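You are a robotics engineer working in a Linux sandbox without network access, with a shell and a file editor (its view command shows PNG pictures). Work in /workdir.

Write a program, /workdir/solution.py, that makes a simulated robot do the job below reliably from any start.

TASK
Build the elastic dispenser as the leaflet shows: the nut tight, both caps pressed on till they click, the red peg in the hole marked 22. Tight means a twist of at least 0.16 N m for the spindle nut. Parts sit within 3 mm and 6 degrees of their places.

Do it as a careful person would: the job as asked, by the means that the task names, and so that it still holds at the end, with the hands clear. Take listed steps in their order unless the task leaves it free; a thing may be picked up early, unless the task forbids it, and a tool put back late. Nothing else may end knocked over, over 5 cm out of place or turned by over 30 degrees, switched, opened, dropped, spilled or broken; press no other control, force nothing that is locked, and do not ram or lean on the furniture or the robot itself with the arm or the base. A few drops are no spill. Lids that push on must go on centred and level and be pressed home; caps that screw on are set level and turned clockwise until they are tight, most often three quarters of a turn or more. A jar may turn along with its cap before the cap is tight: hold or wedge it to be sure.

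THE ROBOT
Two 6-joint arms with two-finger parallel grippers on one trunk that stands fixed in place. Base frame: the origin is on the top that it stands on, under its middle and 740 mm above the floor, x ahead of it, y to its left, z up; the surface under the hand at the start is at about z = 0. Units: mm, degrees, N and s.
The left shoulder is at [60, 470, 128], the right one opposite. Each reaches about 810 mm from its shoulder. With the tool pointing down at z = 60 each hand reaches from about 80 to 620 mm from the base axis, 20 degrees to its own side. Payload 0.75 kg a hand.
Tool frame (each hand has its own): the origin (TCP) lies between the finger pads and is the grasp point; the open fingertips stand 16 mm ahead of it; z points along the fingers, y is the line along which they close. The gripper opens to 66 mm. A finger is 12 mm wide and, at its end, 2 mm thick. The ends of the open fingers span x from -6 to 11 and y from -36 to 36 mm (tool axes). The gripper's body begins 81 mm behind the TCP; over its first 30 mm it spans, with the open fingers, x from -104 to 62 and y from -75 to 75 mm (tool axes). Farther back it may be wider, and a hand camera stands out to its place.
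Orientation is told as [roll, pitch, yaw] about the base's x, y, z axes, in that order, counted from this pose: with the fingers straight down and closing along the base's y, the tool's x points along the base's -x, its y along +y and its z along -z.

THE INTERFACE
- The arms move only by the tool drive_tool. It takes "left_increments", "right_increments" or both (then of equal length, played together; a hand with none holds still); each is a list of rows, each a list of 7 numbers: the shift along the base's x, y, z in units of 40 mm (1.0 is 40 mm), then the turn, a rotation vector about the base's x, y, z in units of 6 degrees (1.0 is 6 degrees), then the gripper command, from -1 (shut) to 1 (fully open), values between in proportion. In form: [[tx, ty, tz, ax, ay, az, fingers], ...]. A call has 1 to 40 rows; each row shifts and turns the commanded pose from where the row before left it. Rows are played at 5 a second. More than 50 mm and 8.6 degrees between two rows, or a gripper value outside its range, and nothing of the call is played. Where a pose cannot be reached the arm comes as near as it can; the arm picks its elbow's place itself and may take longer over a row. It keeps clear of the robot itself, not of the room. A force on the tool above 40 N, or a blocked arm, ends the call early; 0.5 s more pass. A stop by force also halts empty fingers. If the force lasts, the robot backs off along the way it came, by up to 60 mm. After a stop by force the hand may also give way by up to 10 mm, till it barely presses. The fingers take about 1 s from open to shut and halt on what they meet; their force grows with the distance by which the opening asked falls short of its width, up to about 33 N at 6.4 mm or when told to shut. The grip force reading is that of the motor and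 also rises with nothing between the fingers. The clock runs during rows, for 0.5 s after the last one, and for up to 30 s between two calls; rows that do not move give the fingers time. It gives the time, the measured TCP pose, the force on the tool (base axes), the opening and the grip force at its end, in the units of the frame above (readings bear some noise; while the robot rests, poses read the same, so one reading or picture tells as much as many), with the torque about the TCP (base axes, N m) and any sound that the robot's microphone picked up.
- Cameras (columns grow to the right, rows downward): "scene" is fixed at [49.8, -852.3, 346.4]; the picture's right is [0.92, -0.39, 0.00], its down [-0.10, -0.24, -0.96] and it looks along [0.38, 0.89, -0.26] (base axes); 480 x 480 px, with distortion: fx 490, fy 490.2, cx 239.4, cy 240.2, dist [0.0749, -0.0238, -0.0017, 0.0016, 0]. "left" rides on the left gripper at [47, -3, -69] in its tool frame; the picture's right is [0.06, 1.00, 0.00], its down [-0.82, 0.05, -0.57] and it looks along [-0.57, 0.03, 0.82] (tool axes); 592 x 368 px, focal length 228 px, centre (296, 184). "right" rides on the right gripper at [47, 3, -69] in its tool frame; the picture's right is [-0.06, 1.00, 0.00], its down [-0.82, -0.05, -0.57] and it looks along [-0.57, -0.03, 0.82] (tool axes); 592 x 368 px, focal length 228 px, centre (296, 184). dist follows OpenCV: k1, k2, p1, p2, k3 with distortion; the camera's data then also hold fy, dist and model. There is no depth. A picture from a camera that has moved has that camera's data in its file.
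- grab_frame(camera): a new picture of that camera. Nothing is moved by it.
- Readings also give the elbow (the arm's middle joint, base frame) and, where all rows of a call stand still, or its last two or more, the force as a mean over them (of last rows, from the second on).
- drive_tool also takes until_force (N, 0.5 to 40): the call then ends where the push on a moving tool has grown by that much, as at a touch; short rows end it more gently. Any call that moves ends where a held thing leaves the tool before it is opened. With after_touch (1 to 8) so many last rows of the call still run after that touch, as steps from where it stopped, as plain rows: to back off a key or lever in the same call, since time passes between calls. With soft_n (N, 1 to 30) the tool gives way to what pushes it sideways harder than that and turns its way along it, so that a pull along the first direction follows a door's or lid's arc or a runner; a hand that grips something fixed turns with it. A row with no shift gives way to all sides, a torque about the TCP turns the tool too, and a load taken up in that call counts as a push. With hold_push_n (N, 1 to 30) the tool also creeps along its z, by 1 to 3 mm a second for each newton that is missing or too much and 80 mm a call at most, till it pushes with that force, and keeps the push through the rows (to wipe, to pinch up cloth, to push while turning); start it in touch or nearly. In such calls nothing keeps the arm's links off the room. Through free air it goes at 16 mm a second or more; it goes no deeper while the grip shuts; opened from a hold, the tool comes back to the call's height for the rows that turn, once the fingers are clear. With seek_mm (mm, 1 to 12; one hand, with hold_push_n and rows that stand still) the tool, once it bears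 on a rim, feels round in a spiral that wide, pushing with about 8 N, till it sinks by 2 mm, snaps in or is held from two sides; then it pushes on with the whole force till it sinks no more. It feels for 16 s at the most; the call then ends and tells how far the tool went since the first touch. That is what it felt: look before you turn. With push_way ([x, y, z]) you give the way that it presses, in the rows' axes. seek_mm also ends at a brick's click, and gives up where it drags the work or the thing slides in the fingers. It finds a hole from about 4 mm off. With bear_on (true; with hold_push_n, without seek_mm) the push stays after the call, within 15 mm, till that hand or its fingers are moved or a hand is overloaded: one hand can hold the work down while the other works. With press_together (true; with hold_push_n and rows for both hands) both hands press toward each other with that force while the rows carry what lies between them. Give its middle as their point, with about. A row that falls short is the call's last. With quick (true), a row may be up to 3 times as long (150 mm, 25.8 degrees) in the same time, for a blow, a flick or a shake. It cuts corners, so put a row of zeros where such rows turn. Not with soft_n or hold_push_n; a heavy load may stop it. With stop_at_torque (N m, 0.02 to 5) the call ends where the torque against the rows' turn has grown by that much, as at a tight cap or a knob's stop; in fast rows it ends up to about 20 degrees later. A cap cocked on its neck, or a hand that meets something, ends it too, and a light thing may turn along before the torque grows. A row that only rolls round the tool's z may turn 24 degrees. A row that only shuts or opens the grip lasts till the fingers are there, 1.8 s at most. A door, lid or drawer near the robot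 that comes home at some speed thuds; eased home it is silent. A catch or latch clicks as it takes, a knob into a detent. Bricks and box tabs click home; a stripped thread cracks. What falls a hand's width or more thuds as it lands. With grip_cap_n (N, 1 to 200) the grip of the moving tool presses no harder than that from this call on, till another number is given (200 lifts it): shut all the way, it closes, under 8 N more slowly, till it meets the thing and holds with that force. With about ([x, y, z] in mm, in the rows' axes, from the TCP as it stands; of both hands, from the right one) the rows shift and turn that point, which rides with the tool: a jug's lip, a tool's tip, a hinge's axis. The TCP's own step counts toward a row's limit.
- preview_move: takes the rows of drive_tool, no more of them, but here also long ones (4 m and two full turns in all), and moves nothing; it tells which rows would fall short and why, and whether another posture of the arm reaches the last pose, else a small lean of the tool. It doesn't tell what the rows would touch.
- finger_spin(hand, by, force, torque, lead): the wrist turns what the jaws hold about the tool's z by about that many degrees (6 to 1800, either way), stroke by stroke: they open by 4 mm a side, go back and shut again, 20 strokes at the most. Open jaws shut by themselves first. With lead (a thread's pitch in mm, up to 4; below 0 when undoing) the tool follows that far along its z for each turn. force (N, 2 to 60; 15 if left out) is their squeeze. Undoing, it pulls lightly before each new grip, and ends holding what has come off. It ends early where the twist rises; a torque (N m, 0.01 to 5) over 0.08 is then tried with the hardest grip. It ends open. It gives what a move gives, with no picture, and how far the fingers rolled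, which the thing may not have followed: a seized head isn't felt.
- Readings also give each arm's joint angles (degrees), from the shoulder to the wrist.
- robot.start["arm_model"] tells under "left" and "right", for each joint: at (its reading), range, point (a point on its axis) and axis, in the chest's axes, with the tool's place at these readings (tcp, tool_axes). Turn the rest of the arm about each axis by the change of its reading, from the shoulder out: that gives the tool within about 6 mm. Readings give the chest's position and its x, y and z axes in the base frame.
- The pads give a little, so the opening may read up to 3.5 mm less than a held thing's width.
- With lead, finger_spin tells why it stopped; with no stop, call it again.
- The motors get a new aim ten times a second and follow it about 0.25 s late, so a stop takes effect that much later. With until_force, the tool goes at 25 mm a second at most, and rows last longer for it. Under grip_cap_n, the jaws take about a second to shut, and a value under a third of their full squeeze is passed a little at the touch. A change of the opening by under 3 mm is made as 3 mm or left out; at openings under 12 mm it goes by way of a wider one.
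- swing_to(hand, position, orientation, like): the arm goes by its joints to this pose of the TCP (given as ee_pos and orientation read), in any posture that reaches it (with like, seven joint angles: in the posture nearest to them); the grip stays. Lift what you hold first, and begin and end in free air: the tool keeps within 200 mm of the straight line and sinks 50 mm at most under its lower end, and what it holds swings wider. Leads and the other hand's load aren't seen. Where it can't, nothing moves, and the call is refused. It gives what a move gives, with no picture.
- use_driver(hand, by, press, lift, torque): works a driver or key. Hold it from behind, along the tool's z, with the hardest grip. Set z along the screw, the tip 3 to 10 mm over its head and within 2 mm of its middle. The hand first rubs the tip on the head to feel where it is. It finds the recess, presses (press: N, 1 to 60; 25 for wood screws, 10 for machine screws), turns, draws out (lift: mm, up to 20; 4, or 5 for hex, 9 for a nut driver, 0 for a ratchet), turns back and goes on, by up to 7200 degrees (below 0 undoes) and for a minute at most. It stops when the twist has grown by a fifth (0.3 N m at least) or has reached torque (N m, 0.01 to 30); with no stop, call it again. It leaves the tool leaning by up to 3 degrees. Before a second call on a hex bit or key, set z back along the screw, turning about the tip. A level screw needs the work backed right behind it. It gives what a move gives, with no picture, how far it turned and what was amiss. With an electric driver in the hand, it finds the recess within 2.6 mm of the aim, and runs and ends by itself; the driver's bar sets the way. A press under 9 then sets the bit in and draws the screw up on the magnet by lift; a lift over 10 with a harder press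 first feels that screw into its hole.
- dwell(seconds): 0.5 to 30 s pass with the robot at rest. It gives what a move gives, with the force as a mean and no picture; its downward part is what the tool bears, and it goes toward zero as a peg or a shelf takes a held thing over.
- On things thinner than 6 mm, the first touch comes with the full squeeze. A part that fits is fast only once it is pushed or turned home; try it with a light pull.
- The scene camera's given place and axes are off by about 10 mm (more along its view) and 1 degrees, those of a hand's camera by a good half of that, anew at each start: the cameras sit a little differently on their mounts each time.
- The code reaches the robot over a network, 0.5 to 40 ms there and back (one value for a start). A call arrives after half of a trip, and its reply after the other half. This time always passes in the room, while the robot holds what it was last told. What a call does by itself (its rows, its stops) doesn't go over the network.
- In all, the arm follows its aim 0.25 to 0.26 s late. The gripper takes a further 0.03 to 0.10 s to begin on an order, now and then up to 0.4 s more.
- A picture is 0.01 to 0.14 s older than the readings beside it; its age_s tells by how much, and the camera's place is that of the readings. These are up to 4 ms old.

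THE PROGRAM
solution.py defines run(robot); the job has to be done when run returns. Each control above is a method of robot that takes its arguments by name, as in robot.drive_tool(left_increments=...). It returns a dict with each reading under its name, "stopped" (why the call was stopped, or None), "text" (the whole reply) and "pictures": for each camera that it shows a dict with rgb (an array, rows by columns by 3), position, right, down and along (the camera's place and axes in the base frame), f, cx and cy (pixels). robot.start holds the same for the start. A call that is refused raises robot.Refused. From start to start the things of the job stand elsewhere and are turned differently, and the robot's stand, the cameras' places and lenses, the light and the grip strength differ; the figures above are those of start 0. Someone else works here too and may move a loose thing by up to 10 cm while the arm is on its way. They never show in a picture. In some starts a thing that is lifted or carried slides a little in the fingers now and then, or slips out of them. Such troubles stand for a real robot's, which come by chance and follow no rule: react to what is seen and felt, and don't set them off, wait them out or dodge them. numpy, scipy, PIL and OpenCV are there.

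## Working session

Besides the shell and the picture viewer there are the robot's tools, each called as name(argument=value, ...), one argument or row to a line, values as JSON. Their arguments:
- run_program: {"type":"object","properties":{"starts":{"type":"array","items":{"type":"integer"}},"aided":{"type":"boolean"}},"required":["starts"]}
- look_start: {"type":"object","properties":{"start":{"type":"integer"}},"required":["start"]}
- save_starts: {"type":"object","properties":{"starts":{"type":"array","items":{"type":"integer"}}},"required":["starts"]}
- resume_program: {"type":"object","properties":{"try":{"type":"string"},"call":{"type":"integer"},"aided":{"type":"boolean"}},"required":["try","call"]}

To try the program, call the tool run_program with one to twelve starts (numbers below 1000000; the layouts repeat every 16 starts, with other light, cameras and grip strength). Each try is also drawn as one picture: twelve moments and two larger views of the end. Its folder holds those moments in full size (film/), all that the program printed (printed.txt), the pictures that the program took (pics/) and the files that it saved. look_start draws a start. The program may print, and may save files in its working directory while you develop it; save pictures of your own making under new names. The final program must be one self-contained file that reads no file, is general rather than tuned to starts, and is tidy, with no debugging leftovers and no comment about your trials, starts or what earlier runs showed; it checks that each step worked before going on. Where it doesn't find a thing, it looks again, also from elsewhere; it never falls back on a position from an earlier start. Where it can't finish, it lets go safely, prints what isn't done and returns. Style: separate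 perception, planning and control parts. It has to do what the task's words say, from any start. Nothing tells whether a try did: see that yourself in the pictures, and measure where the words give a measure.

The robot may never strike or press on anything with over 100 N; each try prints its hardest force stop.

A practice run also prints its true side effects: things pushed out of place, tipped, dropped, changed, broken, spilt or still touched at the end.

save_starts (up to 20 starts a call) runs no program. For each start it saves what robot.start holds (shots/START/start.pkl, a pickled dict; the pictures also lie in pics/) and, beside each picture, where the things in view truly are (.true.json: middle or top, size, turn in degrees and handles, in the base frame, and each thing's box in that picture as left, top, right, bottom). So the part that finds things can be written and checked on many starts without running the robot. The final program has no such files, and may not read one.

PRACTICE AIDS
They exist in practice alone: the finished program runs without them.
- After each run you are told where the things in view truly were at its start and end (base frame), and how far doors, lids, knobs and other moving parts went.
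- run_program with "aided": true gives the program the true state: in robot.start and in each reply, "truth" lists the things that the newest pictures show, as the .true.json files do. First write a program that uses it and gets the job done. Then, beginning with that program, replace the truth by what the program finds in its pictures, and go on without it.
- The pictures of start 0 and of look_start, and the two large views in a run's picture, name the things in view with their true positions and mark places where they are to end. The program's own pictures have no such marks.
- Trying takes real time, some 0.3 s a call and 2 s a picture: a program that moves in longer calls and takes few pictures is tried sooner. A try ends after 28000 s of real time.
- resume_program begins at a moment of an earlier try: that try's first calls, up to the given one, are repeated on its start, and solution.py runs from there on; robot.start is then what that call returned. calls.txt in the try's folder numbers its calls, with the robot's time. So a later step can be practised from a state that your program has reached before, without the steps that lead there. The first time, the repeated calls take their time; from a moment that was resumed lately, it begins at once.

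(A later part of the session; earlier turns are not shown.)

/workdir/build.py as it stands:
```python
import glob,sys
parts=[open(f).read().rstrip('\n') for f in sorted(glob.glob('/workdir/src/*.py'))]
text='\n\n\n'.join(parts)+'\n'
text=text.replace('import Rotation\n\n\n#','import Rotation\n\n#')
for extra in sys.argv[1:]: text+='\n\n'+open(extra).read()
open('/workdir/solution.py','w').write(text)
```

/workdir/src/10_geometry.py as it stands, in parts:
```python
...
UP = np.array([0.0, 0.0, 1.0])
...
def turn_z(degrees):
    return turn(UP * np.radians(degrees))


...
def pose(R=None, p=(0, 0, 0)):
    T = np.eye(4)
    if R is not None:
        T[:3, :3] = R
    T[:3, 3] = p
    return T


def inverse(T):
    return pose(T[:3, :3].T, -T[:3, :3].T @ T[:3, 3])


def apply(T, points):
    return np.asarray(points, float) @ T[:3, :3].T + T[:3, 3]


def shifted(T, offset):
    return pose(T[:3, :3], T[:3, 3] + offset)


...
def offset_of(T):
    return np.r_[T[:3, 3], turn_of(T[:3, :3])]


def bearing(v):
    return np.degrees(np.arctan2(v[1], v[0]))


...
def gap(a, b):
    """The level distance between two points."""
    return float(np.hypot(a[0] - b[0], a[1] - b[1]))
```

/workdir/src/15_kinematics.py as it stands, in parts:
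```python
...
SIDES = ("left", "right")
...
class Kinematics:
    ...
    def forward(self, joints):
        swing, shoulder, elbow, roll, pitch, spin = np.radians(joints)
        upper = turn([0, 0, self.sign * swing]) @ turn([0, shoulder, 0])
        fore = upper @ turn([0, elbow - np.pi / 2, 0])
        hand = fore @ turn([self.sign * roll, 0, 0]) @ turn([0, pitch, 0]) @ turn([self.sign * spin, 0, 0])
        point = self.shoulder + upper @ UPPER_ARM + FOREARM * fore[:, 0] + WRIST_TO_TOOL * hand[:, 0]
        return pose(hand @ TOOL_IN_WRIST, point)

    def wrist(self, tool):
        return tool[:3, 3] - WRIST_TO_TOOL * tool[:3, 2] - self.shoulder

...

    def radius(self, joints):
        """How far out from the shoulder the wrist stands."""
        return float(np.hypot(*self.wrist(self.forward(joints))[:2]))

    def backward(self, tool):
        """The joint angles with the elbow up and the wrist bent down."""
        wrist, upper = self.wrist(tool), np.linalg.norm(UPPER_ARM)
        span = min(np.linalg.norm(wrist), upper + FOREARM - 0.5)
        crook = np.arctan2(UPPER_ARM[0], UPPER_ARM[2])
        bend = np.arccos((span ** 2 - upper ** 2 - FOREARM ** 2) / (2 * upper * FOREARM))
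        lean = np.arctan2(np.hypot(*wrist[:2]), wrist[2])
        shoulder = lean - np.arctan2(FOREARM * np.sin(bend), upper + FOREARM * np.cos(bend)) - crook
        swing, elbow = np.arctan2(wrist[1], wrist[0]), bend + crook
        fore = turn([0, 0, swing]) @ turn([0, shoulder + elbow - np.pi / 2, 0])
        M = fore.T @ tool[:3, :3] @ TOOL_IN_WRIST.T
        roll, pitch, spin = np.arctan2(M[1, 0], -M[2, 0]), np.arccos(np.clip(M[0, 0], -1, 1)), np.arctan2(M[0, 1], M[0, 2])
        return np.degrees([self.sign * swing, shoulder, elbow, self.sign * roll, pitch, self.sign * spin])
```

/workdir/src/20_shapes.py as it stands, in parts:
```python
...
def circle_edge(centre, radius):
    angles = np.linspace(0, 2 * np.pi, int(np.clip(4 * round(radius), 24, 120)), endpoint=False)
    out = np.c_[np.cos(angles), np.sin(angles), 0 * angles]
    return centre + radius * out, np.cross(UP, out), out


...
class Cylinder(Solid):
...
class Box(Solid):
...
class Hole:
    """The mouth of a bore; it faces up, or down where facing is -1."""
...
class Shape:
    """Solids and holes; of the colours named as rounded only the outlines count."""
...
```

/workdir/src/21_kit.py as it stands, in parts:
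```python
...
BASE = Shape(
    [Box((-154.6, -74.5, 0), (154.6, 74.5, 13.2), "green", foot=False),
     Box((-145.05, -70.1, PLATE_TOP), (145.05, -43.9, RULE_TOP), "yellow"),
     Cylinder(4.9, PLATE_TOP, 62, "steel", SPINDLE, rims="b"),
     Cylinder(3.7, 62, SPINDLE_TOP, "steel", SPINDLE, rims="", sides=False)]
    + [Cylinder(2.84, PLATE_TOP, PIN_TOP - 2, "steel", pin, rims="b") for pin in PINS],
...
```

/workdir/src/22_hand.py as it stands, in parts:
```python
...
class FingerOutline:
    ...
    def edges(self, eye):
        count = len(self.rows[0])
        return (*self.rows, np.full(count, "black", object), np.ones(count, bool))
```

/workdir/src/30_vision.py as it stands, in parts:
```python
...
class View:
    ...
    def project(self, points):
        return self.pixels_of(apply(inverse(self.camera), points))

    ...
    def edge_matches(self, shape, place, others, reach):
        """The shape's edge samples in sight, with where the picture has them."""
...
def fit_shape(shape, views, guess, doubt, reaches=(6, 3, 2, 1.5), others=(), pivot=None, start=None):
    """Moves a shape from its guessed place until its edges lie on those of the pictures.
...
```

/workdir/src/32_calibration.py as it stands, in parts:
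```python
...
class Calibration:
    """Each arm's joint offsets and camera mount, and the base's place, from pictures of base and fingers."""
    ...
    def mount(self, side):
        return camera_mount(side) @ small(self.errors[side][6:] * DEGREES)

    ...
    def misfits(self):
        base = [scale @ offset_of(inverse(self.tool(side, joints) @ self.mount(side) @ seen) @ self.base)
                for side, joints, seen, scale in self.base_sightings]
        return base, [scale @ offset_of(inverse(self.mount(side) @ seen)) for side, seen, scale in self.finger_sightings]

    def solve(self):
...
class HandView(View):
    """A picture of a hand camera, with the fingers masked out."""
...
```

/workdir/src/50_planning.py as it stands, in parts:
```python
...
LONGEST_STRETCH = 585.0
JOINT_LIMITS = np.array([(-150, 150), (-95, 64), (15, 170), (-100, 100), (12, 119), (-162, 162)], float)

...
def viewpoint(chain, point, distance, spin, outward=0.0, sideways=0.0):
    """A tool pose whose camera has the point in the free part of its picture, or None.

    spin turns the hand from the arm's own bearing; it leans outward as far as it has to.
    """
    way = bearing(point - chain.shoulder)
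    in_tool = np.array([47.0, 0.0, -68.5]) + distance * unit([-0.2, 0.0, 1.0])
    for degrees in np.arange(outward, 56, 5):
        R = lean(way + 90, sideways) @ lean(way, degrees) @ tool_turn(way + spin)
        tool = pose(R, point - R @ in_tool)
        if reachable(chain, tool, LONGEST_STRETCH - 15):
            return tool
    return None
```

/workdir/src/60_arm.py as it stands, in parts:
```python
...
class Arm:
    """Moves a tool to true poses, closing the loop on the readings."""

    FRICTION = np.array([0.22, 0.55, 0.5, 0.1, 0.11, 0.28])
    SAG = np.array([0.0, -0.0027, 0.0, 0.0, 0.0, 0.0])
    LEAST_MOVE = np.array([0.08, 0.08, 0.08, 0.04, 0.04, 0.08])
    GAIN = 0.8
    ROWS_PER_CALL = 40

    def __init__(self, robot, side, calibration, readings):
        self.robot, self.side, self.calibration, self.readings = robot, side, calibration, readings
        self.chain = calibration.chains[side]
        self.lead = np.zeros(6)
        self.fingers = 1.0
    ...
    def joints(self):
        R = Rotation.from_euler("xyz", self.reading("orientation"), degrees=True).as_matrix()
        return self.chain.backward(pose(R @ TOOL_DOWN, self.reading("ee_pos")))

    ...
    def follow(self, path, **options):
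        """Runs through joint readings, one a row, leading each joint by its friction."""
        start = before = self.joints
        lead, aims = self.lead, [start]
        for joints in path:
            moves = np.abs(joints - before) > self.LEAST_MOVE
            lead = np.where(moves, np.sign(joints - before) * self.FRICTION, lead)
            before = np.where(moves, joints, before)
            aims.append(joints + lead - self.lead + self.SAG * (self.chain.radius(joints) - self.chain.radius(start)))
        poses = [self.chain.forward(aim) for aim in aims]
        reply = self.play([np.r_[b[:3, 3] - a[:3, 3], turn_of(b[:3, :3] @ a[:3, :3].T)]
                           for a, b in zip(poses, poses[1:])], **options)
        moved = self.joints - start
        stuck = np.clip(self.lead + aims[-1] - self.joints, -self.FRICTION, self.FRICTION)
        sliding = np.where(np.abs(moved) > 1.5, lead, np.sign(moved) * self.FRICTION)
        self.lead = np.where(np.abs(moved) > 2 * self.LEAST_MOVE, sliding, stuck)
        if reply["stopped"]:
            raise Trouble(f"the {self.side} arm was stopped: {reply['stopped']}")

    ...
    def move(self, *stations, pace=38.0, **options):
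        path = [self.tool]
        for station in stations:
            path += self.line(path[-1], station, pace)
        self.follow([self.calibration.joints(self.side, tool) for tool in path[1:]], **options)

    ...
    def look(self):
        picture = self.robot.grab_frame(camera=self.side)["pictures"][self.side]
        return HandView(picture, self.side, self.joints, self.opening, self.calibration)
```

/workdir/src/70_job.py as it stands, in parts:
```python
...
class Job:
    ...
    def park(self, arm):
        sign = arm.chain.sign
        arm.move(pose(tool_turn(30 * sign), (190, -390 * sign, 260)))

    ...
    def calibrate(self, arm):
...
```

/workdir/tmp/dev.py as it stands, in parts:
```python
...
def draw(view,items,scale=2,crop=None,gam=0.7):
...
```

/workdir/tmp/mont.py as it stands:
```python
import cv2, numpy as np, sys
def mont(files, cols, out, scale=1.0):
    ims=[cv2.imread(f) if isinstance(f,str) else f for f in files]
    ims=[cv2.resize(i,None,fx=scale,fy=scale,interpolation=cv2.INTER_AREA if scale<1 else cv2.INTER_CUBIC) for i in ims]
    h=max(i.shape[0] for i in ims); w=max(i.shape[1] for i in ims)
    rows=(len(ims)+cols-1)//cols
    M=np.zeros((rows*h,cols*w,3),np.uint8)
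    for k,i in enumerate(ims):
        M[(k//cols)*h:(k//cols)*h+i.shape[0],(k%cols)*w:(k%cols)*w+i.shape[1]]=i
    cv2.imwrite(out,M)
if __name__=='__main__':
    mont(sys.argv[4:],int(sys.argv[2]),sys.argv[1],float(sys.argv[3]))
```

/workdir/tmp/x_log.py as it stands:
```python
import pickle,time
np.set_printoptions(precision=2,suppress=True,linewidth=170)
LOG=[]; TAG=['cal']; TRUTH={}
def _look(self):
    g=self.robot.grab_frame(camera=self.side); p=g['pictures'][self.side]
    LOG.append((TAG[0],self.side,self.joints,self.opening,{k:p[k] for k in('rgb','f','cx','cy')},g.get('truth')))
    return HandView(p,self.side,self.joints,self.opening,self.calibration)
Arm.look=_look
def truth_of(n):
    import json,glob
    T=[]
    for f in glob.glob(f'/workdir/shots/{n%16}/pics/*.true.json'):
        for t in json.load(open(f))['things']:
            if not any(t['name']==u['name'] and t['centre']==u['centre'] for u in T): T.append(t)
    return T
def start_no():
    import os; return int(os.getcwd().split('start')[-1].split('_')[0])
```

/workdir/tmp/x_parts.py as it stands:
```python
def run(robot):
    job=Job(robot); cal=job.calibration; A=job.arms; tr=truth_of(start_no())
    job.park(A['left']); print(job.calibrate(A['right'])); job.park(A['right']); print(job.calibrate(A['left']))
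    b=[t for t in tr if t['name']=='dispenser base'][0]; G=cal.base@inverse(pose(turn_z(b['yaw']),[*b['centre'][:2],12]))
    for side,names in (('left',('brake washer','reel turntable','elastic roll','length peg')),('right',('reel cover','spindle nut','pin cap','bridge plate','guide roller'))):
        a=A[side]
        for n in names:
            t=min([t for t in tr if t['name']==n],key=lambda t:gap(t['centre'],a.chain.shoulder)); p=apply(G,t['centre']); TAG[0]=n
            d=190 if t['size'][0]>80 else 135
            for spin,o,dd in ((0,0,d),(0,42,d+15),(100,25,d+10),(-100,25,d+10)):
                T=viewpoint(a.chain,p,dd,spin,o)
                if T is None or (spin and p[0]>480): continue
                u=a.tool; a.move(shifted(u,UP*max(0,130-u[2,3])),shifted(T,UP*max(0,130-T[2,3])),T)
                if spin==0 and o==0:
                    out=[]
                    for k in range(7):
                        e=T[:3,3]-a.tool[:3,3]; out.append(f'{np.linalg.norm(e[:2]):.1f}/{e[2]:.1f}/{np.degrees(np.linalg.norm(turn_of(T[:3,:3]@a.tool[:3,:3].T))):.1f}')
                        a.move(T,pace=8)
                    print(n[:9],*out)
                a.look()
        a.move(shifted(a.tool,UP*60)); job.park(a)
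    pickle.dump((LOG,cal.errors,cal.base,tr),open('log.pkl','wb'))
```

```bash
cd /workdir; export OMP_NUM_THREADS=1; python - <<'E'
p='/workdir/src/60_arm.py'; s=open(p).read()
s=s.replace("    SAG = np.array([0.0, -0.0027, 0.0, 0.0, 0.0, 0.0])\n","")
s=s.replace("aims.append(joints + lead - self.lead + self.SAG * (self.chain.radius(joints) - self.chain.radius(start)))","aims.append(joints + lead)")
s=s.replace("lead, aims = self.lead, [start]","lead, aims = self.lead, [start + self.lead]")
s=s.replace("poses = [self.chain.forward(aim) for aim in aims]","poses = [self.chain.forward(aim - self.chain.sag(aim)) for aim in aims]")
s=s.replace("np.clip(self.lead + aims[-1] - self.joints,","np.clip(aims[-1] - self.joints,")
open(p,'w').write(s)
p='/workdir/src/15_kinematics.py'; s=open(p).read()
a=s.index('    def radius'); b=s.index('    def backward')
s=s[:a]+'''    def sag(self, joints):
        """How far the joints give under the arm's own weight."""
        return np.array([0.0, 0.1 + 0.0027 * np.hypot(*self.wrist(self.forward(joints))[:2]), 0.6, 0.0, 0.0, 0.0])

'''+s[b:]
open(p,'w').write(s)
E
cat > tmp/p1.py <<'E'
exec(open('/workdir/tmp/dev.py').read())
def load(run):
    LOG,err,base,tr=pickle.load(open(f'/workdir/runs/{run}/log.pkl','rb'))
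    cal=Calibration(); cal.errors=err; cal.base=base
    b=[t for t in tr if t['name']=='dispenser base'][0]; G=base@inverse(pose(turn_z(b['yaw']),[*b['centre'][:2],12]))
    return cal,[(tag,HandView(p,side,q,w,cal)) for tag,side,q,w,p,t in LOG],tr,G
if __name__=='__main__':
    cal,V,tr,G=load('009_start0'); ims=[]; seen={}
    for tag,v in V:
        if tag=='cal': continue
        seen[tag]=seen.get(tag,0)+1
        if seen[tag]!=2 and not(tag in('pin cap','spindle nut','bridge plate') and seen[tag]==3): continue
        t=min([t for t in tr if t['name']==tag],key=lambda t:gap(t['centre'],cal.chains[v.side].shoulder)); c=v.project(apply(G,t['centre']))
        h=int(t['size'][0]*.85+12) if t['size'][0]<80 else 75; im=cv2.getRectSubPix((255*(v.rgb[:,:,::-1]/255)**.7).astype(np.uint8),(2*h,2*h),tuple(map(float,c)))
        ims.append(cv2.resize(im,(330,330),interpolation=cv2.INTER_CUBIC))
    mont(ims,4,'tmp/m.png')
E
python tmp/p1.py
```

```text
(no output)
```

View /workdir/tmp/m.png

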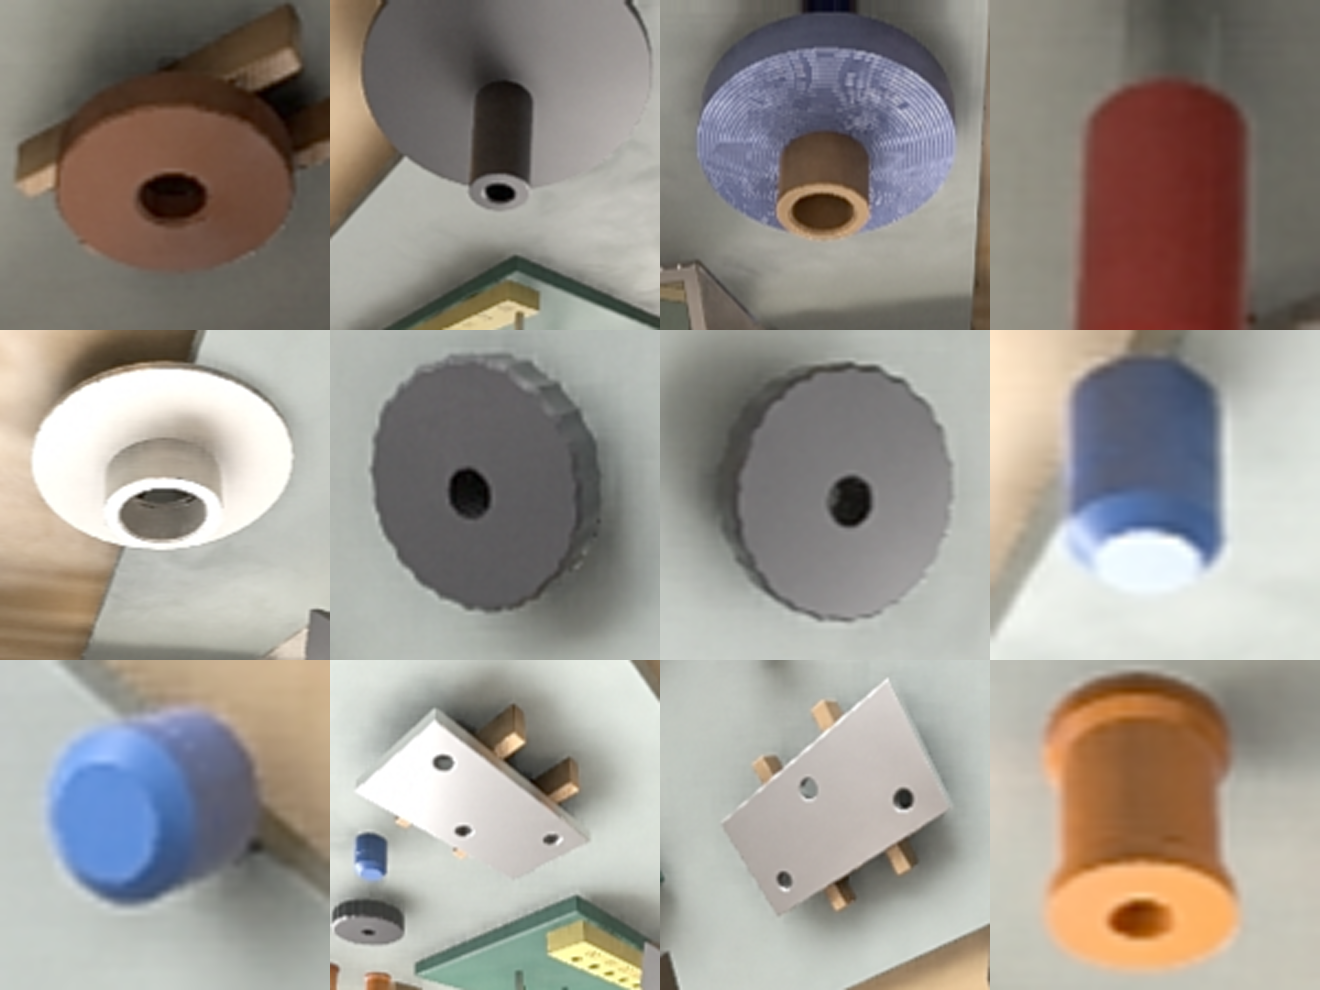

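```bash
cd /workdir; export OMP_NUM_THREADS=1; cat > tmp/p2.py <<'E'
__name__='x'
exec(open('/workdir/tmp/p1.py').read())
cal,V,tr,G=load('009_start0'); B='bare'
S={
'brake washer':(dict(r=19,h=6,b=5.6),lambda p:Shape([Cylinder(p['r'],0,p['h'],B)],[Hole(p['b'],p['h'])])),
'reel turntable':(dict(r=52,t=4,u=11,h=41,b=5.6),lambda p:Shape([Cylinder(p['r'],0,p['t'],B),Cylinder(p['u'],p['t'],p['h'],B)],[Hole(p['b'],p['h'])])),
'elastic roll':(dict(r=47,t=16,u=16.5,h=34,b=12),lambda p:Shape([Cylinder(p['r'],0,p['t'],B),Cylinder(p['u'],p['t'],p['h'],B)],[Hole(p['b'],p['h'])])),
'reel cover':(dict(r=52,t=3,u=22,h=20,b=17),lambda p:Shape([Cylinder(p['r'],0,p['t'],B),Cylinder(p['u'],p['t'],p['h'],B)],[Hole(p['b'],p['h'])])),
'spindle nut':(dict(r=20.7,h=16,b=4),lambda p:Shape([Cylinder(p['r'],0,p['h'],B)],[Hole(p['b'],p['h'])])),
'guide roller':(dict(r=10.5,t=3,u=9,h=24,b=3.6),lambda p:Shape([Cylinder(p['r'],0,p['t'],B,sides=False),Cylinder(p['u'],3,21,B,rims=''),Cylinder(p['r'],p['h']-p['t'],p['h'],B,sides=False)],[Hole(p['b'],p['h'])])),
'pin cap':(dict(r=7.5,t=14.5,u=5,h=17),lambda p:Shape([Cylinder(p['r'],0,p['t'],B),Cylinder(p['u'],p['t'],p['h'],B,rims='t',sides=False)])),
'length peg':(dict(r=7,t=13,u=3.8,h=34,v=5,w=36),lambda p:Shape([Cylinder(p['u'],0,p['t'],B,rims='b'),Cylinder(p['r'],p['t'],p['h'],B),Cylinder(p['v'],p['h'],p['w'],B,rims='t',sides=False)])),
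'bridge plate':(dict(l=43,w=22,h=5,b=3.8,x=30,y0=-11,y1=11),lambda p:Shape([Box((-p['l'],-p['w'],0),(p['l'],p['w'],p['h']),B,step=2)],[Hole(p['b'],p['h'],at,dark=False) for at in((-p['x'],p['y0']),(0,p['y1']),(p['x'],p['y0']))])),
}
ims=[]
for name,(P,mk) in S.items():
    views=[v for tag,v in V if tag==name]; t=min([t for t in tr if t['name']==name],key=lambda t:gap(t['centre'],cal.chains[views[0].side].shoulder))
    T=G@pose(turn_z(t['yaw']),[*t['centre'][:2],t['foot_top_z'][0]]); T0=T
    T=fit_shape(mk(P),views,T,(2,2,.3,.1,.1,2),reaches=(5,3,2)).place
    cams=[v.camera.copy() for v in views]; keys=list(P); x=np.r_[[P[k] for k in keys],np.zeros(3+3*len(views))].astype(float); x0=x.copy(); n=len(keys)
    def setup(x):
        for k,v in enumerate(views): v.camera=shifted(cams[k],x[n+3+3*k:][:3])
        return mk(dict(zip(keys,x))),T@pose(turn_z(x[n+2]),(x[n],x[n+1],0))
    def pts(sh,eye):
        return np.concatenate([e[0] for so in sh.solids for e in so.edges(eye)]+[circle_edge(h.centre,h.radius)[0] for h in sh.holes if eye[2]>h.centre[2]])
    for reach in(4,3,2,2,1.5,1.5,1.5):
        sh,Tp=setup(x); ms=[v.edge_matches(sh,Tp,[],reach) for v in views]
        def res(x):
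            sh,Tp=setup(x); o=[]
            for v,m in zip(views,ms):
                p=pts(sh,apply(inverse(Tp),v.camera[:3,3]))[m.index]
                o+=list(((v.project(apply(Tp,p))-m.pixels)*m.normals).sum(1)*m.trust**.5)
            return np.r_[o,(x-x0)[:n+3]*.2,x[n+3:]*1.5]
        r=res(x); J=np.array([(res(x+1e-6*e)-r)/1e-6 for e in np.eye(len(x))]).T; w=1/(1+(r/(.3*reach))**2); w[-len(x):]=1
        x=x-np.linalg.solve((J.T*w)@J,J.T@(w*r))
    sh,Tp=setup(x); print(name,{k:round(float(a),2) for k,a in zip(keys,x)},'off',(Tp-T0)[:3,3],'cam',np.abs(x[n+3:]).max().round(2),np.median(abs(r)).round(2))
    v=views[1]; c=v.project(apply(Tp,[0,0,t['size'][2]/2])); h=int(t['size'][0]*.85+22) if t['size'][0]<80 else 75
    ims.append(cv2.resize(draw(v,[(sh,Tp)],330/2/h,(c[0]-h,c[1]-h,2*h,2*h)),(330,330)))
for v in [v for tag,v in V if tag=='elastic roll'][:2]: ims.append(cv2.resize(draw(v,[],1,(136,0,320,320)),(330,330)))
mont(ims,4,'tmp/m.png')
E
python tmp/p2.py
```

```text
brake washer {'r': 18.95, 'h': 5.94, 'b': 5.78} off [ 3.15 -1.62  0.11] cam 0.86 0.3
reel turntable {'r': 52.88, 't': -0.03, 'u': 10.92, 'h': 38.49, 'b': 5.96} off [ 2.53  0.39 -0.72] cam 1.24 0.15
elastic roll {'r': 47.37, 't': 12.9, 'u': 16.5, 'h': 33.82, 'b': 11.65} off [ 3.33 -1.91 -0.46] cam 0.95 0.25
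reel cover {'r': 51.95, 't': 2.42, 'u': 23.81, 'h': 19.66, 'b': 18.08} off [ 3.    0.71 -1.19] cam 0.57 0.17
spindle nut {'r': 21.39, 'h': 10.76, 'b': 4.37} off [ 3.12  1.52 -0.87] cam 1.09 0.33
guide roller {'r': 10.5, 't': 0.75, 'u': 9.03, 'h': 24.37, 'b': 3.51} off [ 2.35  0.18 -0.69] cam 0.64 0.49
pin cap {'r': 7.46, 't': 14.32, 'u': 4.99, 'h': 16.82} off [ 2.4   0.33 -0.87] cam 0.74 0.09
length peg {'r': 6.94, 't': 12.17, 'u': 4.06, 'h': 34.3, 'v': 5.74, 'w': 36.01} off [ 2.77 -1.71  0.29] cam 0.55 0.12
bridge plate {'l': 43.83, 'w': 22.54, 'h': 0.02, 'b': 3.66, 'x': 30.63, 'y0': -11.22, 'y1': 11.24} off [ 4.18 -0.65 -0.61] cam 1.28 0.12
```

View /workdir/tmp/m.png

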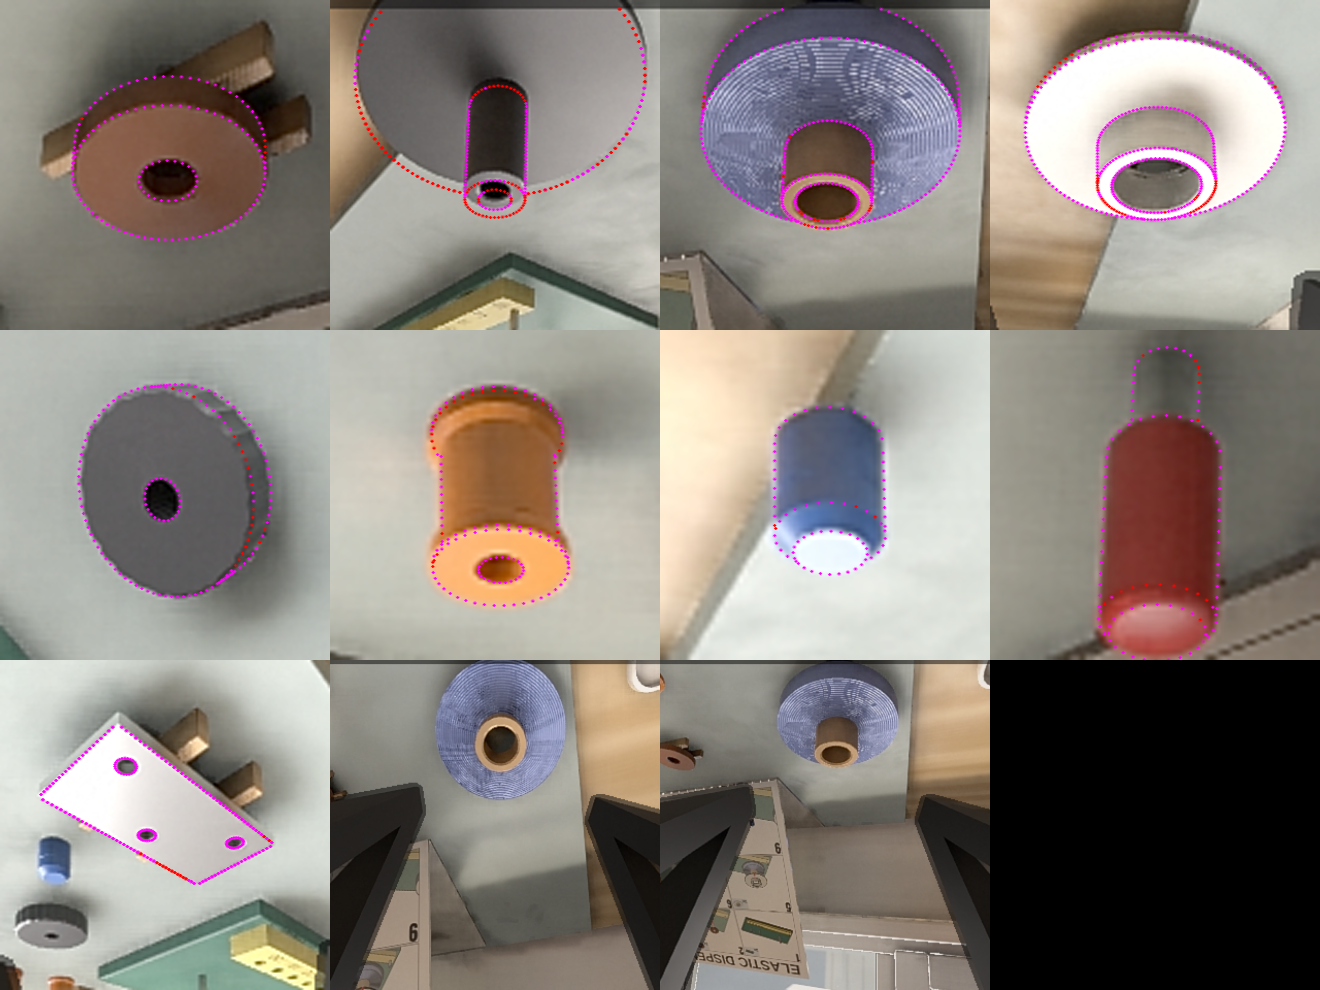

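```bash
cd /workdir; export OMP_NUM_THREADS=1; sed -i "s/T=G@pose(turn_z(t\['yaw'\]),\[\*t\['centre'\]\[:2\],t\['foot_top_z'\]\[0\]\]); T0=T/T0=G@pose(turn_z(t['yaw']),[*t['centre'][:2],t['foot_top_z'][0]]); T=shifted(T0,(3,0,0))/; s/(2,2,.3,.1,.1,2),reaches=(5,3,2)/(2,2,.05,.1,.1,2),reaches=(3,2,1.5)/; s/for reach in(4,3,2,2,1.5,1.5,1.5)/for reach in(2,2,1.5,1.5,1.5,1.5)/; s/r=52,t=4,u=11/r=52,t=3,u=11/; s/r=47,t=16/r=47,t=13/; s/r=52,t=3,u=22,h=20,b=17/r=52,t=3,u=24,h=20,b=18/" tmp/p2.py; cat >> tmp/p2.py <<'E'
cal,V,tr,G=load('009_start0')
for tag,v in V:
    f=fit_shape(BASE,[v],cal.base,(3,3,3,1,1,1),reaches=(6,3,2,1.5))
    if f.count>150: print(tag,v.side,f.count,round(f.support,2),(f.place-cal.base)[:3,3],offset_of(inverse(cal.base)@f.place)[3:]*57.3)
print([t for t in tr if t['name']=='dispenser base'])
E
python tmp/p2.py
```

```text
brake washer {'r': 18.98, 'h': 6.0, 'b': 6.13} off [ 3.53 -1.54  0.02] cam 0.68 0.24
reel turntable {'r': 52.77, 't': 0.12, 'u': 10.86, 'h': 39.0, 'b': 5.94} off [ 2.4   0.37 -0.01] cam 0.9 0.15
elastic roll {'r': 47.37, 't': 12.85, 'u': 16.5, 'h': 34.03, 'b': 12.1} off [ 3.67 -1.85  0.01] cam 0.67 0.32
reel cover {'r': 51.7, 't': 2.37, 'u': 23.71, 'h': 19.49, 'b': 18.02} off [ 2.53  0.56 -0.08] cam 0.7 0.17
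spindle nut {'r': 21.26, 'h': 10.87, 'b': 4.34} off [ 2.85  1.29 -0.02] cam 0.83 0.33
guide roller {'r': 10.5, 't': -0.03, 'u': 8.8, 'h': 21.85, 'b': 3.32} off [ 3.14  0.58 -0.01] cam 0.56 0.58
pin cap {'r': 7.42, 't': 14.19, 'u': 4.96, 'h': 16.68} off [ 2.07  0.18 -0.02] cam 1.05 0.09
length peg {'r': 6.94, 't': 12.28, 'u': 4.0, 'h': 34.54, 'v': 5.72, 'w': 36.17} off [ 2.87 -1.79  0.  ] cam 0.57 0.13
bridge plate {'l': 43.67, 'w': 22.47, 'h': 0.75, 'b': 3.65, 'x': 30.58, 'y0': -11.18, 'y1': 11.2} off [ 3.55 -0.45 -0.01] cam 0.99 0.1
cal right 831 0.94 [-0.2  -0.09  0.19] [ 0.08 -0.08 -0.02]
cal right 511 0.84 [-0.09 -0.13  0.37] [ 0.02  0.07 -0.  ]
cal right 754 0.91 [ 0.14  0.7  -0.01] [ 0.25  0.1  -0.07]
cal right 656 0.92 [ 0.53 -0.28 -0.5 ] [ 0.18 -0.1  -0.  ]
cal right 597 0.78 [-0.04  0.03 -0.48] [-0.15  0.04 -0.09]
cal right 614 0.96 [-0.08  0.33  0.07] [0.11 0.01 0.04]
cal left 709 0.85 [-0.47 -0.36  0.07] [0.47 0.28 0.02]
cal left 282 0.8 [0.06 0.12 0.25] [0.48 0.16 0.06]
cal left 742 0.85 [ 0.51 -0.31  0.7 ] [0.09 0.27 0.1 ]
cal left 634 0.89 [ 0.52  0.35 -0.43] [0.18 0.1  0.04]
cal left 613 0.9 [-0.17  0.02 -0.02] [0.   0.16 0.07]
cal left 607 0.81 [ 0.24 -0.2   0.07] [ 0.44  0.09 -0.01]
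reel turntable left 707 0.87 [2.22 1.01 0.16] [0.49 0.16 0.07]
reel turntable left 269 0.34 [-5.88 -3.7   2.13] [ 0.24  1.1  -2.46]
reel turntable left 151 0.7 [ 1.86  2.64 -1.5 ] [ 0.15  0.28 -0.06]
reel turntable left 580 0.99 [ 2.62  1.53 -2.79] [ 0.16  0.28 -0.05]
reel cover right 728 0.87 [ 0.45 -1.33  1.2 ] [ 0.04 -0.   -0.05]
spindle nut right 198 0.93 [-0.36  0.4   0.41] [-0.04 -0.05  0.11]
spindle nut right 372 0.98 [ 0.57 -0.41 -0.2 ] [ 0.15 -0.11 -0.05]
pin cap right 319 0.87 [ 0.2  -0.17 -3.58] [ 0.01 -0.32 -0.17]
pin cap right 290 0.9 [ 0.82  0.22 -0.73] [ 1.36 -0.22 -0.19]
bridge plate right 518 0.9 [-0.04  0.65 -0.44] [ 0.15 -0.05 -0.03]
bridge plate right 442 0.84 [ 3.21 -4.17 -7.31] [-0.51 -0.51 -0.7 ]
bridge plate right 631 0.92 [ 0.3  -0.98 -1.96] [ 0.16 -0.27 -0.16]
[{'name': 'dispenser base', 'centre': [354.0, 21.0, 49.0], 'size': [310.0, 150.0, 74.0], 'yaw': -90.0, 'tilt': 0, 'foot_top_z': [12.0, 86.0], 'box': [142, 235, 270, 321]}]
```

```bash
cd /workdir; export OMP_NUM_THREADS=1; python - <<'E'
s=open('tmp/p2.py').read()
s=s[:s.rindex("cal,V,tr,G=load")]
a=s.index("S={"); b=s.index("ims=[]")
s=s[:a]+'''S={
'reel turntable':(dict(r=52,t=4,u=11,b=5.6),lambda p:Shape([Cylinder(p['r'],0,p['t'],B,rims='t',sides=False),Cylinder(p['u'],p['t'],41,B)],[Hole(p['b'],41)])),
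'spindle nut':(dict(r=20.7,t=4,b=4),lambda p:Shape([Cylinder(p['r'],p['t'],16,B)],[Hole(p['b'],16)])),
'guide roller':(dict(r=10.5,u=9,b=3.6),lambda p:Shape([Cylinder(p['r'],0,3,B,sides=False),Cylinder(p['u'],3,21,B,rims=''),Cylinder(p['r'],21,24,B,sides=False)],[Hole(p['b'],24)])),
'bridge plate':(dict(l=43,w=22,b=3.8,x=30,y0=-11,y1=11),lambda p:Shape([Box((-p['l'],-p['w'],0),(p['l'],p['w'],5),B,step=2,foot=False)],[Hole(p['b'],5,at,dark=False) for at in((-p['x'],p['y0']),(0,p['y1']),(p['x'],p['y0']))])),
}
'''+s[b:]
s=s.replace("T=fit_shape(mk(P),views,T,(2,2,.05,.1,.1,2),reaches=(3,2,1.5)).place","T=fit_shape(mk(P),views,T,(2,2,.05,.1,.1,2),reaches=(6,4,3,2,1.5)).place")
s=s[:s.index("    v=views[1]")]+'''    for v in views[1:3]:
      c=v.project(apply(Tp,[0,0,t['size'][2]/2])); h=int(t['size'][0]*.85+12) if t['size'][0]<80 else 85
      ims.append(cv2.resize(draw(v,[(sh,Tp)],330/2/h,(c[0]-h,c[1]-h,2*h,2*h)),(330,330)))
v=[v for tag,v in V if tag=='bridge plate'][1]; c=v.project(apply(G,[378,-206,20])); ims.append(draw(v,[],6,(c[0]-27,c[1]-27,55,55),.5))
v=[v for tag,v in V if tag=='reel turntable'][1]; c=v.project(apply(G,[203,261,20])); ims.append(draw(v,[],4,(c[0]+10,c[1]-70,82,82),.5))
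mont(ims,4,'tmp/m.png')
'''
open('tmp/p3.py','w').write(s)
E
python tmp/p3.py
```

```text
reel turntable {'r': 52.15, 't': 2.56, 'u': 10.74, 'b': 5.86} off [ 2.01  0.86 -0.02] cam 1.1 0.14
spindle nut {'r': 20.54, 't': 6.42, 'b': 4.19} off [ 1.4   0.12 -0.01] cam 0.51 0.3
guide roller {'r': 10.5, 'u': 8.18, 'b': 3.6} off [ 2.07  0.21 -0.01] cam 0.58 0.41
bridge plate {'l': 42.7, 'w': 22.0, 'b': 3.59, 'x': 29.89, 'y0': -10.91, 'y1': 10.99} off [ 2.38 -1.7  -0.03] cam 0.93 0.07
```

View /workdir/tmp/m.png

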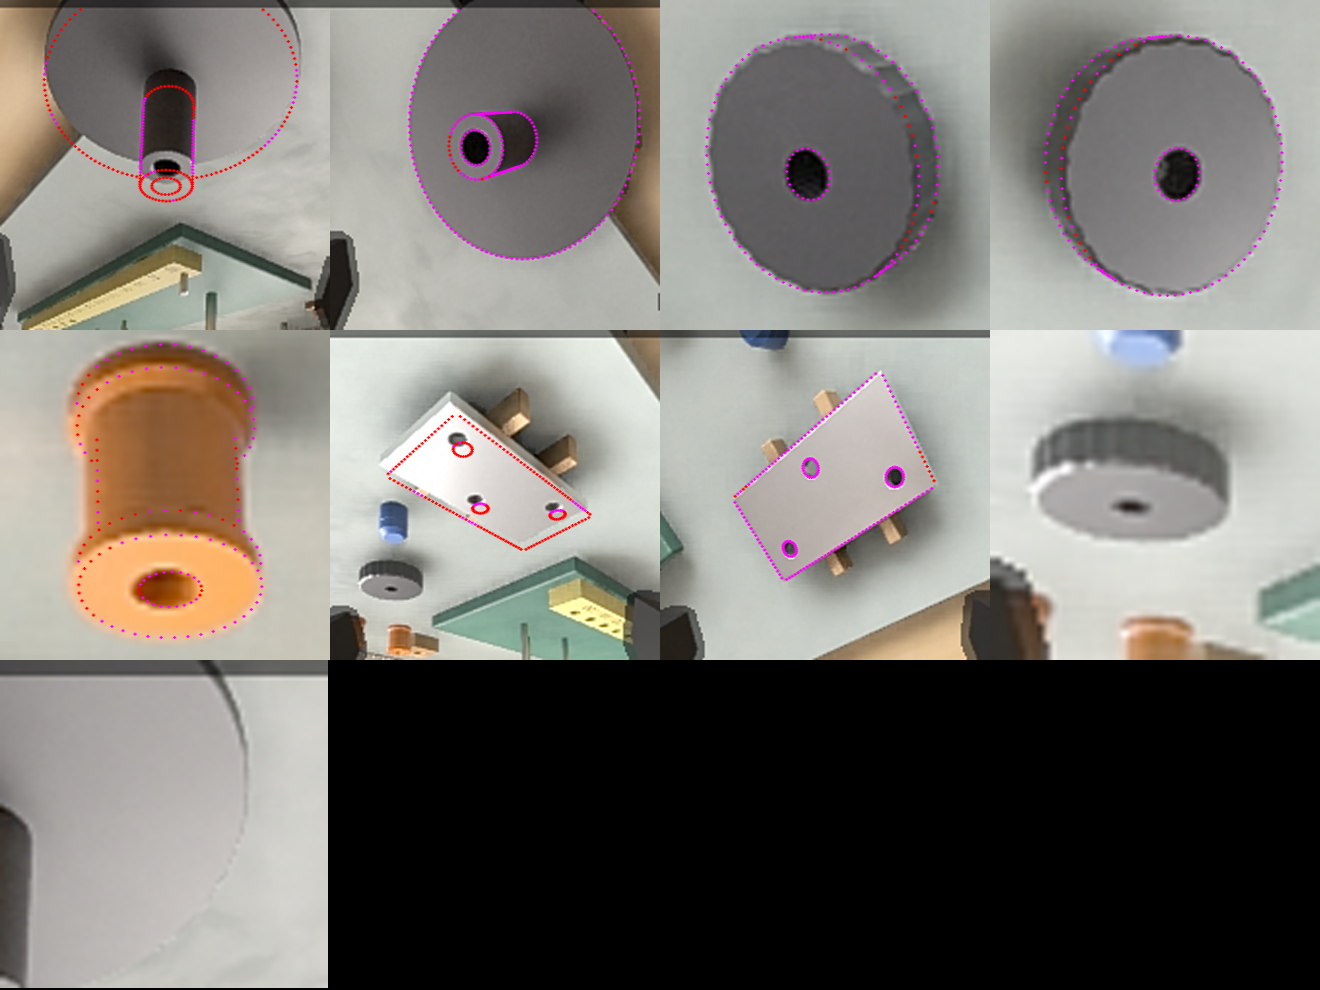

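```bash
cd /workdir; export OMP_NUM_THREADS=1; cat > tmp/p4.py <<'E'
__name__='x'
exec(open('/workdir/tmp/p1.py').read())
cal,V,tr,G=load('009_start0')
for tag,v in V:
    f=max([fit_shape(BASE,[v],cal.base,(8,8,8,2,2,2),reaches=r) for r in((6,3,2,1.5),(20,12,8,5,3,2,1.5))],key=lambda f:f.support)
    if f.count>150:
        C=cal.base@inverse(f.place)@v.camera; Tt=C@inverse(cal.mount(v.side))
        print(tag[:6],v.side[0],v.joints.round(0),round(f.support,2),(Tt-v.tool)[:3,3].round(1),(cal.joints(v.side,Tt)-v.joints).round(1))
E
python tmp/p4.py
```

```text
cal r [61. 15. 66. -1. 85. 60.] 0.94 [ 0.6 -0.3 -0.2] [-0.1 -0.   0.1  0.1 -0.1 -0.1]
cal r [ 70.   7.  90. -17.  68. 143.] 0.84 [ 0.2  0.4 -0.3] [-0.   0.1 -0.1  0.   0.1 -0. ]
cal r [42. 13. 94. 27. 68. 37.] 0.91 [ 0.6 -0.5  0.4] [-0.2  0.2 -0.3  0.1  0.5 -0.1]
cal r [ 59. -12. 114.   1.  43.  -1.] 0.92 [ 0.1 -0.1  0.6] [-0.1 -0.  -0.1  0.4  0.1 -0.3]
cal r [  49.    2.  101.   18.   57. -135.] 0.78 [-0.2 -0.   0.4] [ 0.1 -0.1  0.  -0.2 -0.   0. ]
cal r [ 75.  18.  81. -23.  78. -27.] 0.96 [ 0.3 -0.2  0.2] [-0.1 -0.  -0.1  0.1  0.1 -0.1]
cal l [61. 15. 67. -1. 84. 60.] 0.85 [2.4 1.6 0.2] [-0.6 -0.   0.   0.7  0.  -0.6]
cal l [ 68.   6.  90. -16.  67. 143.] 0.8 [1.6 0.6 0.3] [-0.5  0.  -0.2  0.7  0.  -0.7]
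cal l [40. 12. 94. 27. 68. 37.] 0.85 [-0.1  1.  -1.2] [-0.2 -0.1  0.4  0.4 -0.2 -0.6]
cal l [ 56. -12. 114.   2.  43.  -2.] 0.89 [0.2 0.  0.5] [-0.2  0.  -0.1  0.4  0.1 -0.3]
cal l [  47.    2.  102.   18.   57. -135.] 0.9 [ 0.3  0.5 -0.3] [-0.2 -0.1  0.2  0.2 -0.1 -0.4]
cal l [ 73.  18.  81. -23.  79. -27.] 0.81 [1.  0.5 0.5] [-0.3 -0.  -0.2  0.5  0.1 -0.5]
reel t l [ 58. -17. 123.  -3.  72.  -2.] 0.87 [-0.7 -0.4  0.5] [-0.2  0.1 -0.1  0.5  0.2 -0.4]
reel t l [ 62. -73. 160.  -6.  48.   3.] 0.7 [ 0.6 -4.4  3.7] [ 5.1  0.4 -0.2 -5.1 -0.9  9.4]
reel t l [ 55. -47. 146.  -2.  55.  95.] 0.7 [-1.9 -1.6  0.9] [ 0.6 -0.1 -0.1  0.2  0.   0.6]
reel t l [ 63. -48. 146.  -5.  57. -97.] 0.99 [-2.5 -1.   2. ] [ 0.9 -0.3 -0.2 -0.2  0.4  1.1]
reel c r [ 18.  -9. 121.   4.  48. -96.] 0.87 [-0.   1.5 -1.3] [ 0.2  0.2  0.  -0.1 -0.2  0.2]
spindl r [37. 20. 91.  4. 73.  2.] 0.93 [-0.1 -0.6 -0.6] [-0.1 -0.1  0.2  0.  -0.2  0.1]
spindl r [ 39.  -2. 124.   5.  39. -96.] 0.98 [-0.2  0.3 -0.2] [-0.1  0.1 -0.   0.4  0.  -0.3]
pin ca r [ 26. -37. 160.   5.  19.   1.] 0.87 [ 1.  -0.6  1.5] [-1.1 -0.2 -0.2  4.1  0.2 -4.7]
pin ca r [ 30. -27. 148.   2.  38. -91.] 0.82 [2.8 0.3 0.7] [-1.6  1.2 -1.4  3.2  1.5 -3.8]
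bridge r [ 48.  -5. 112.   4.  77.   3.] 0.9 [ 0.5 -0.8  0.5] [-0.3 -0.  -0.   0.2  0.2 -0.3]
bridge r [ 46. -51. 158.   6.  35.  -0.] 0.84 [-0.1  0.6  3.2] [-0.9 -0.6 -0.1  2.4  0.1 -3.3]
bridge r [ 49. -32. 140.   4.  53. -95.] 0.92 [ 0.9 -0.   1. ] [-0.6 -0.  -0.2  0.8  0.1 -1.1]
```

```bash
cd /workdir; python - <<'E'
p='/workdir/src/50_planning.py'; s=open(p).read()
s=s.replace("[(-150, 150), (-95, 64), (15, 170), (-100, 100), (12, 119), (-162, 162)]","[(-120, 150), (-40, 64), (15, 160), (-100, 100), (22, 119), (-162, 162)]")
s=s.replace("    for degrees in np.arange(outward, 56, 5):\n","    for degrees in sorted(np.arange(-30, 56, 5), key=lambda degrees: abs(degrees - outward)):\n")
s=s.replace("it leans outward as far as it has to.","it leans in or out as far as it has to.")
open(p,'w').write(s)
p='/workdir/src/70_job.py'; s=open(p).read()
s+='''
    def survey(self, arm):
        """Pictures of this arm's half of the table."""
        views, sign = [], arm.chain.sign
        for x, aside in ((490, 130), (480, 350), (340, 390), (200, 360), (190, 130), (335, 190)):
            aim = np.array([x, self.calibration.base[1, 3] - sign * aside, 20.0])
            tool = viewpoint(arm.chain, aim, 290, -bearing(aim - arm.chain.shoulder))
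            if tool is not None:
                arm.move(tool)
                views.append(arm.look())
        return views
'''
open(p,'w').write(s)
E
cat > tmp/x_data.py <<'E'
NAMES=('brake washer','reel turntable','elastic roll','length peg','reel cover','spindle nut','pin cap','bridge plate','guide roller')
def run(robot):
    job=Job(robot); cal=job.calibration; A=job.arms; ok=[]
    job.park(A['left'])
    for s in('right','left'):
        TAG[0]='cal'; ok.append(job.calibrate(A[s])); TAG[0]='survey'; job.survey(A[s]); job.park(A[s])
    tr=[]
    for l in LOG:
        for t in l[5] or []:
            if not any(t['name']==u['name'] and gap(t['centre'],u['centre'])<3 for u in tr): tr.append(t)
    b=[t for t in tr if t['name']=='dispenser base'][0]; G=cal.base@inverse(pose(turn_z(b['yaw']),[*b['centre'][:2],12]))
    for side in SIDES:
        a=A[side]
        for t in tr:
            if t['name'] not in NAMES or (t['centre'][1]>0)!=(side=='left'): continue
            p=apply(G,t['centre']); TAG[0]=t['name']; big=t['size'][0]>80
            for spin,sw,d in((0,25,210 if big else 180),(0,0,160 if big else 135)):
                T=viewpoint(a.chain,p,d,spin,0,sw*a.chain.sign*(1 if p[0]<450 else -1))
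                if T is None: continue
                u=a.tool; a.move(shifted(u,UP*max(0,130-u[2,3])),shifted(T,UP*max(0,130-T[2,3])),T); a.look()
        a.move(shifted(a.tool,UP*60)); job.park(a)
    print(ok,len(LOG),np.array([np.linalg.norm(m) for m in sum(cal.misfits(),[])]).round().astype(int))
    pickle.dump((LOG,cal.errors,cal.base,tr),open('log.pkl','wb'))
E
python build.py tmp/x_log.py tmp/x_data.py; python -c "import solution"
```

```text
(no output)
```

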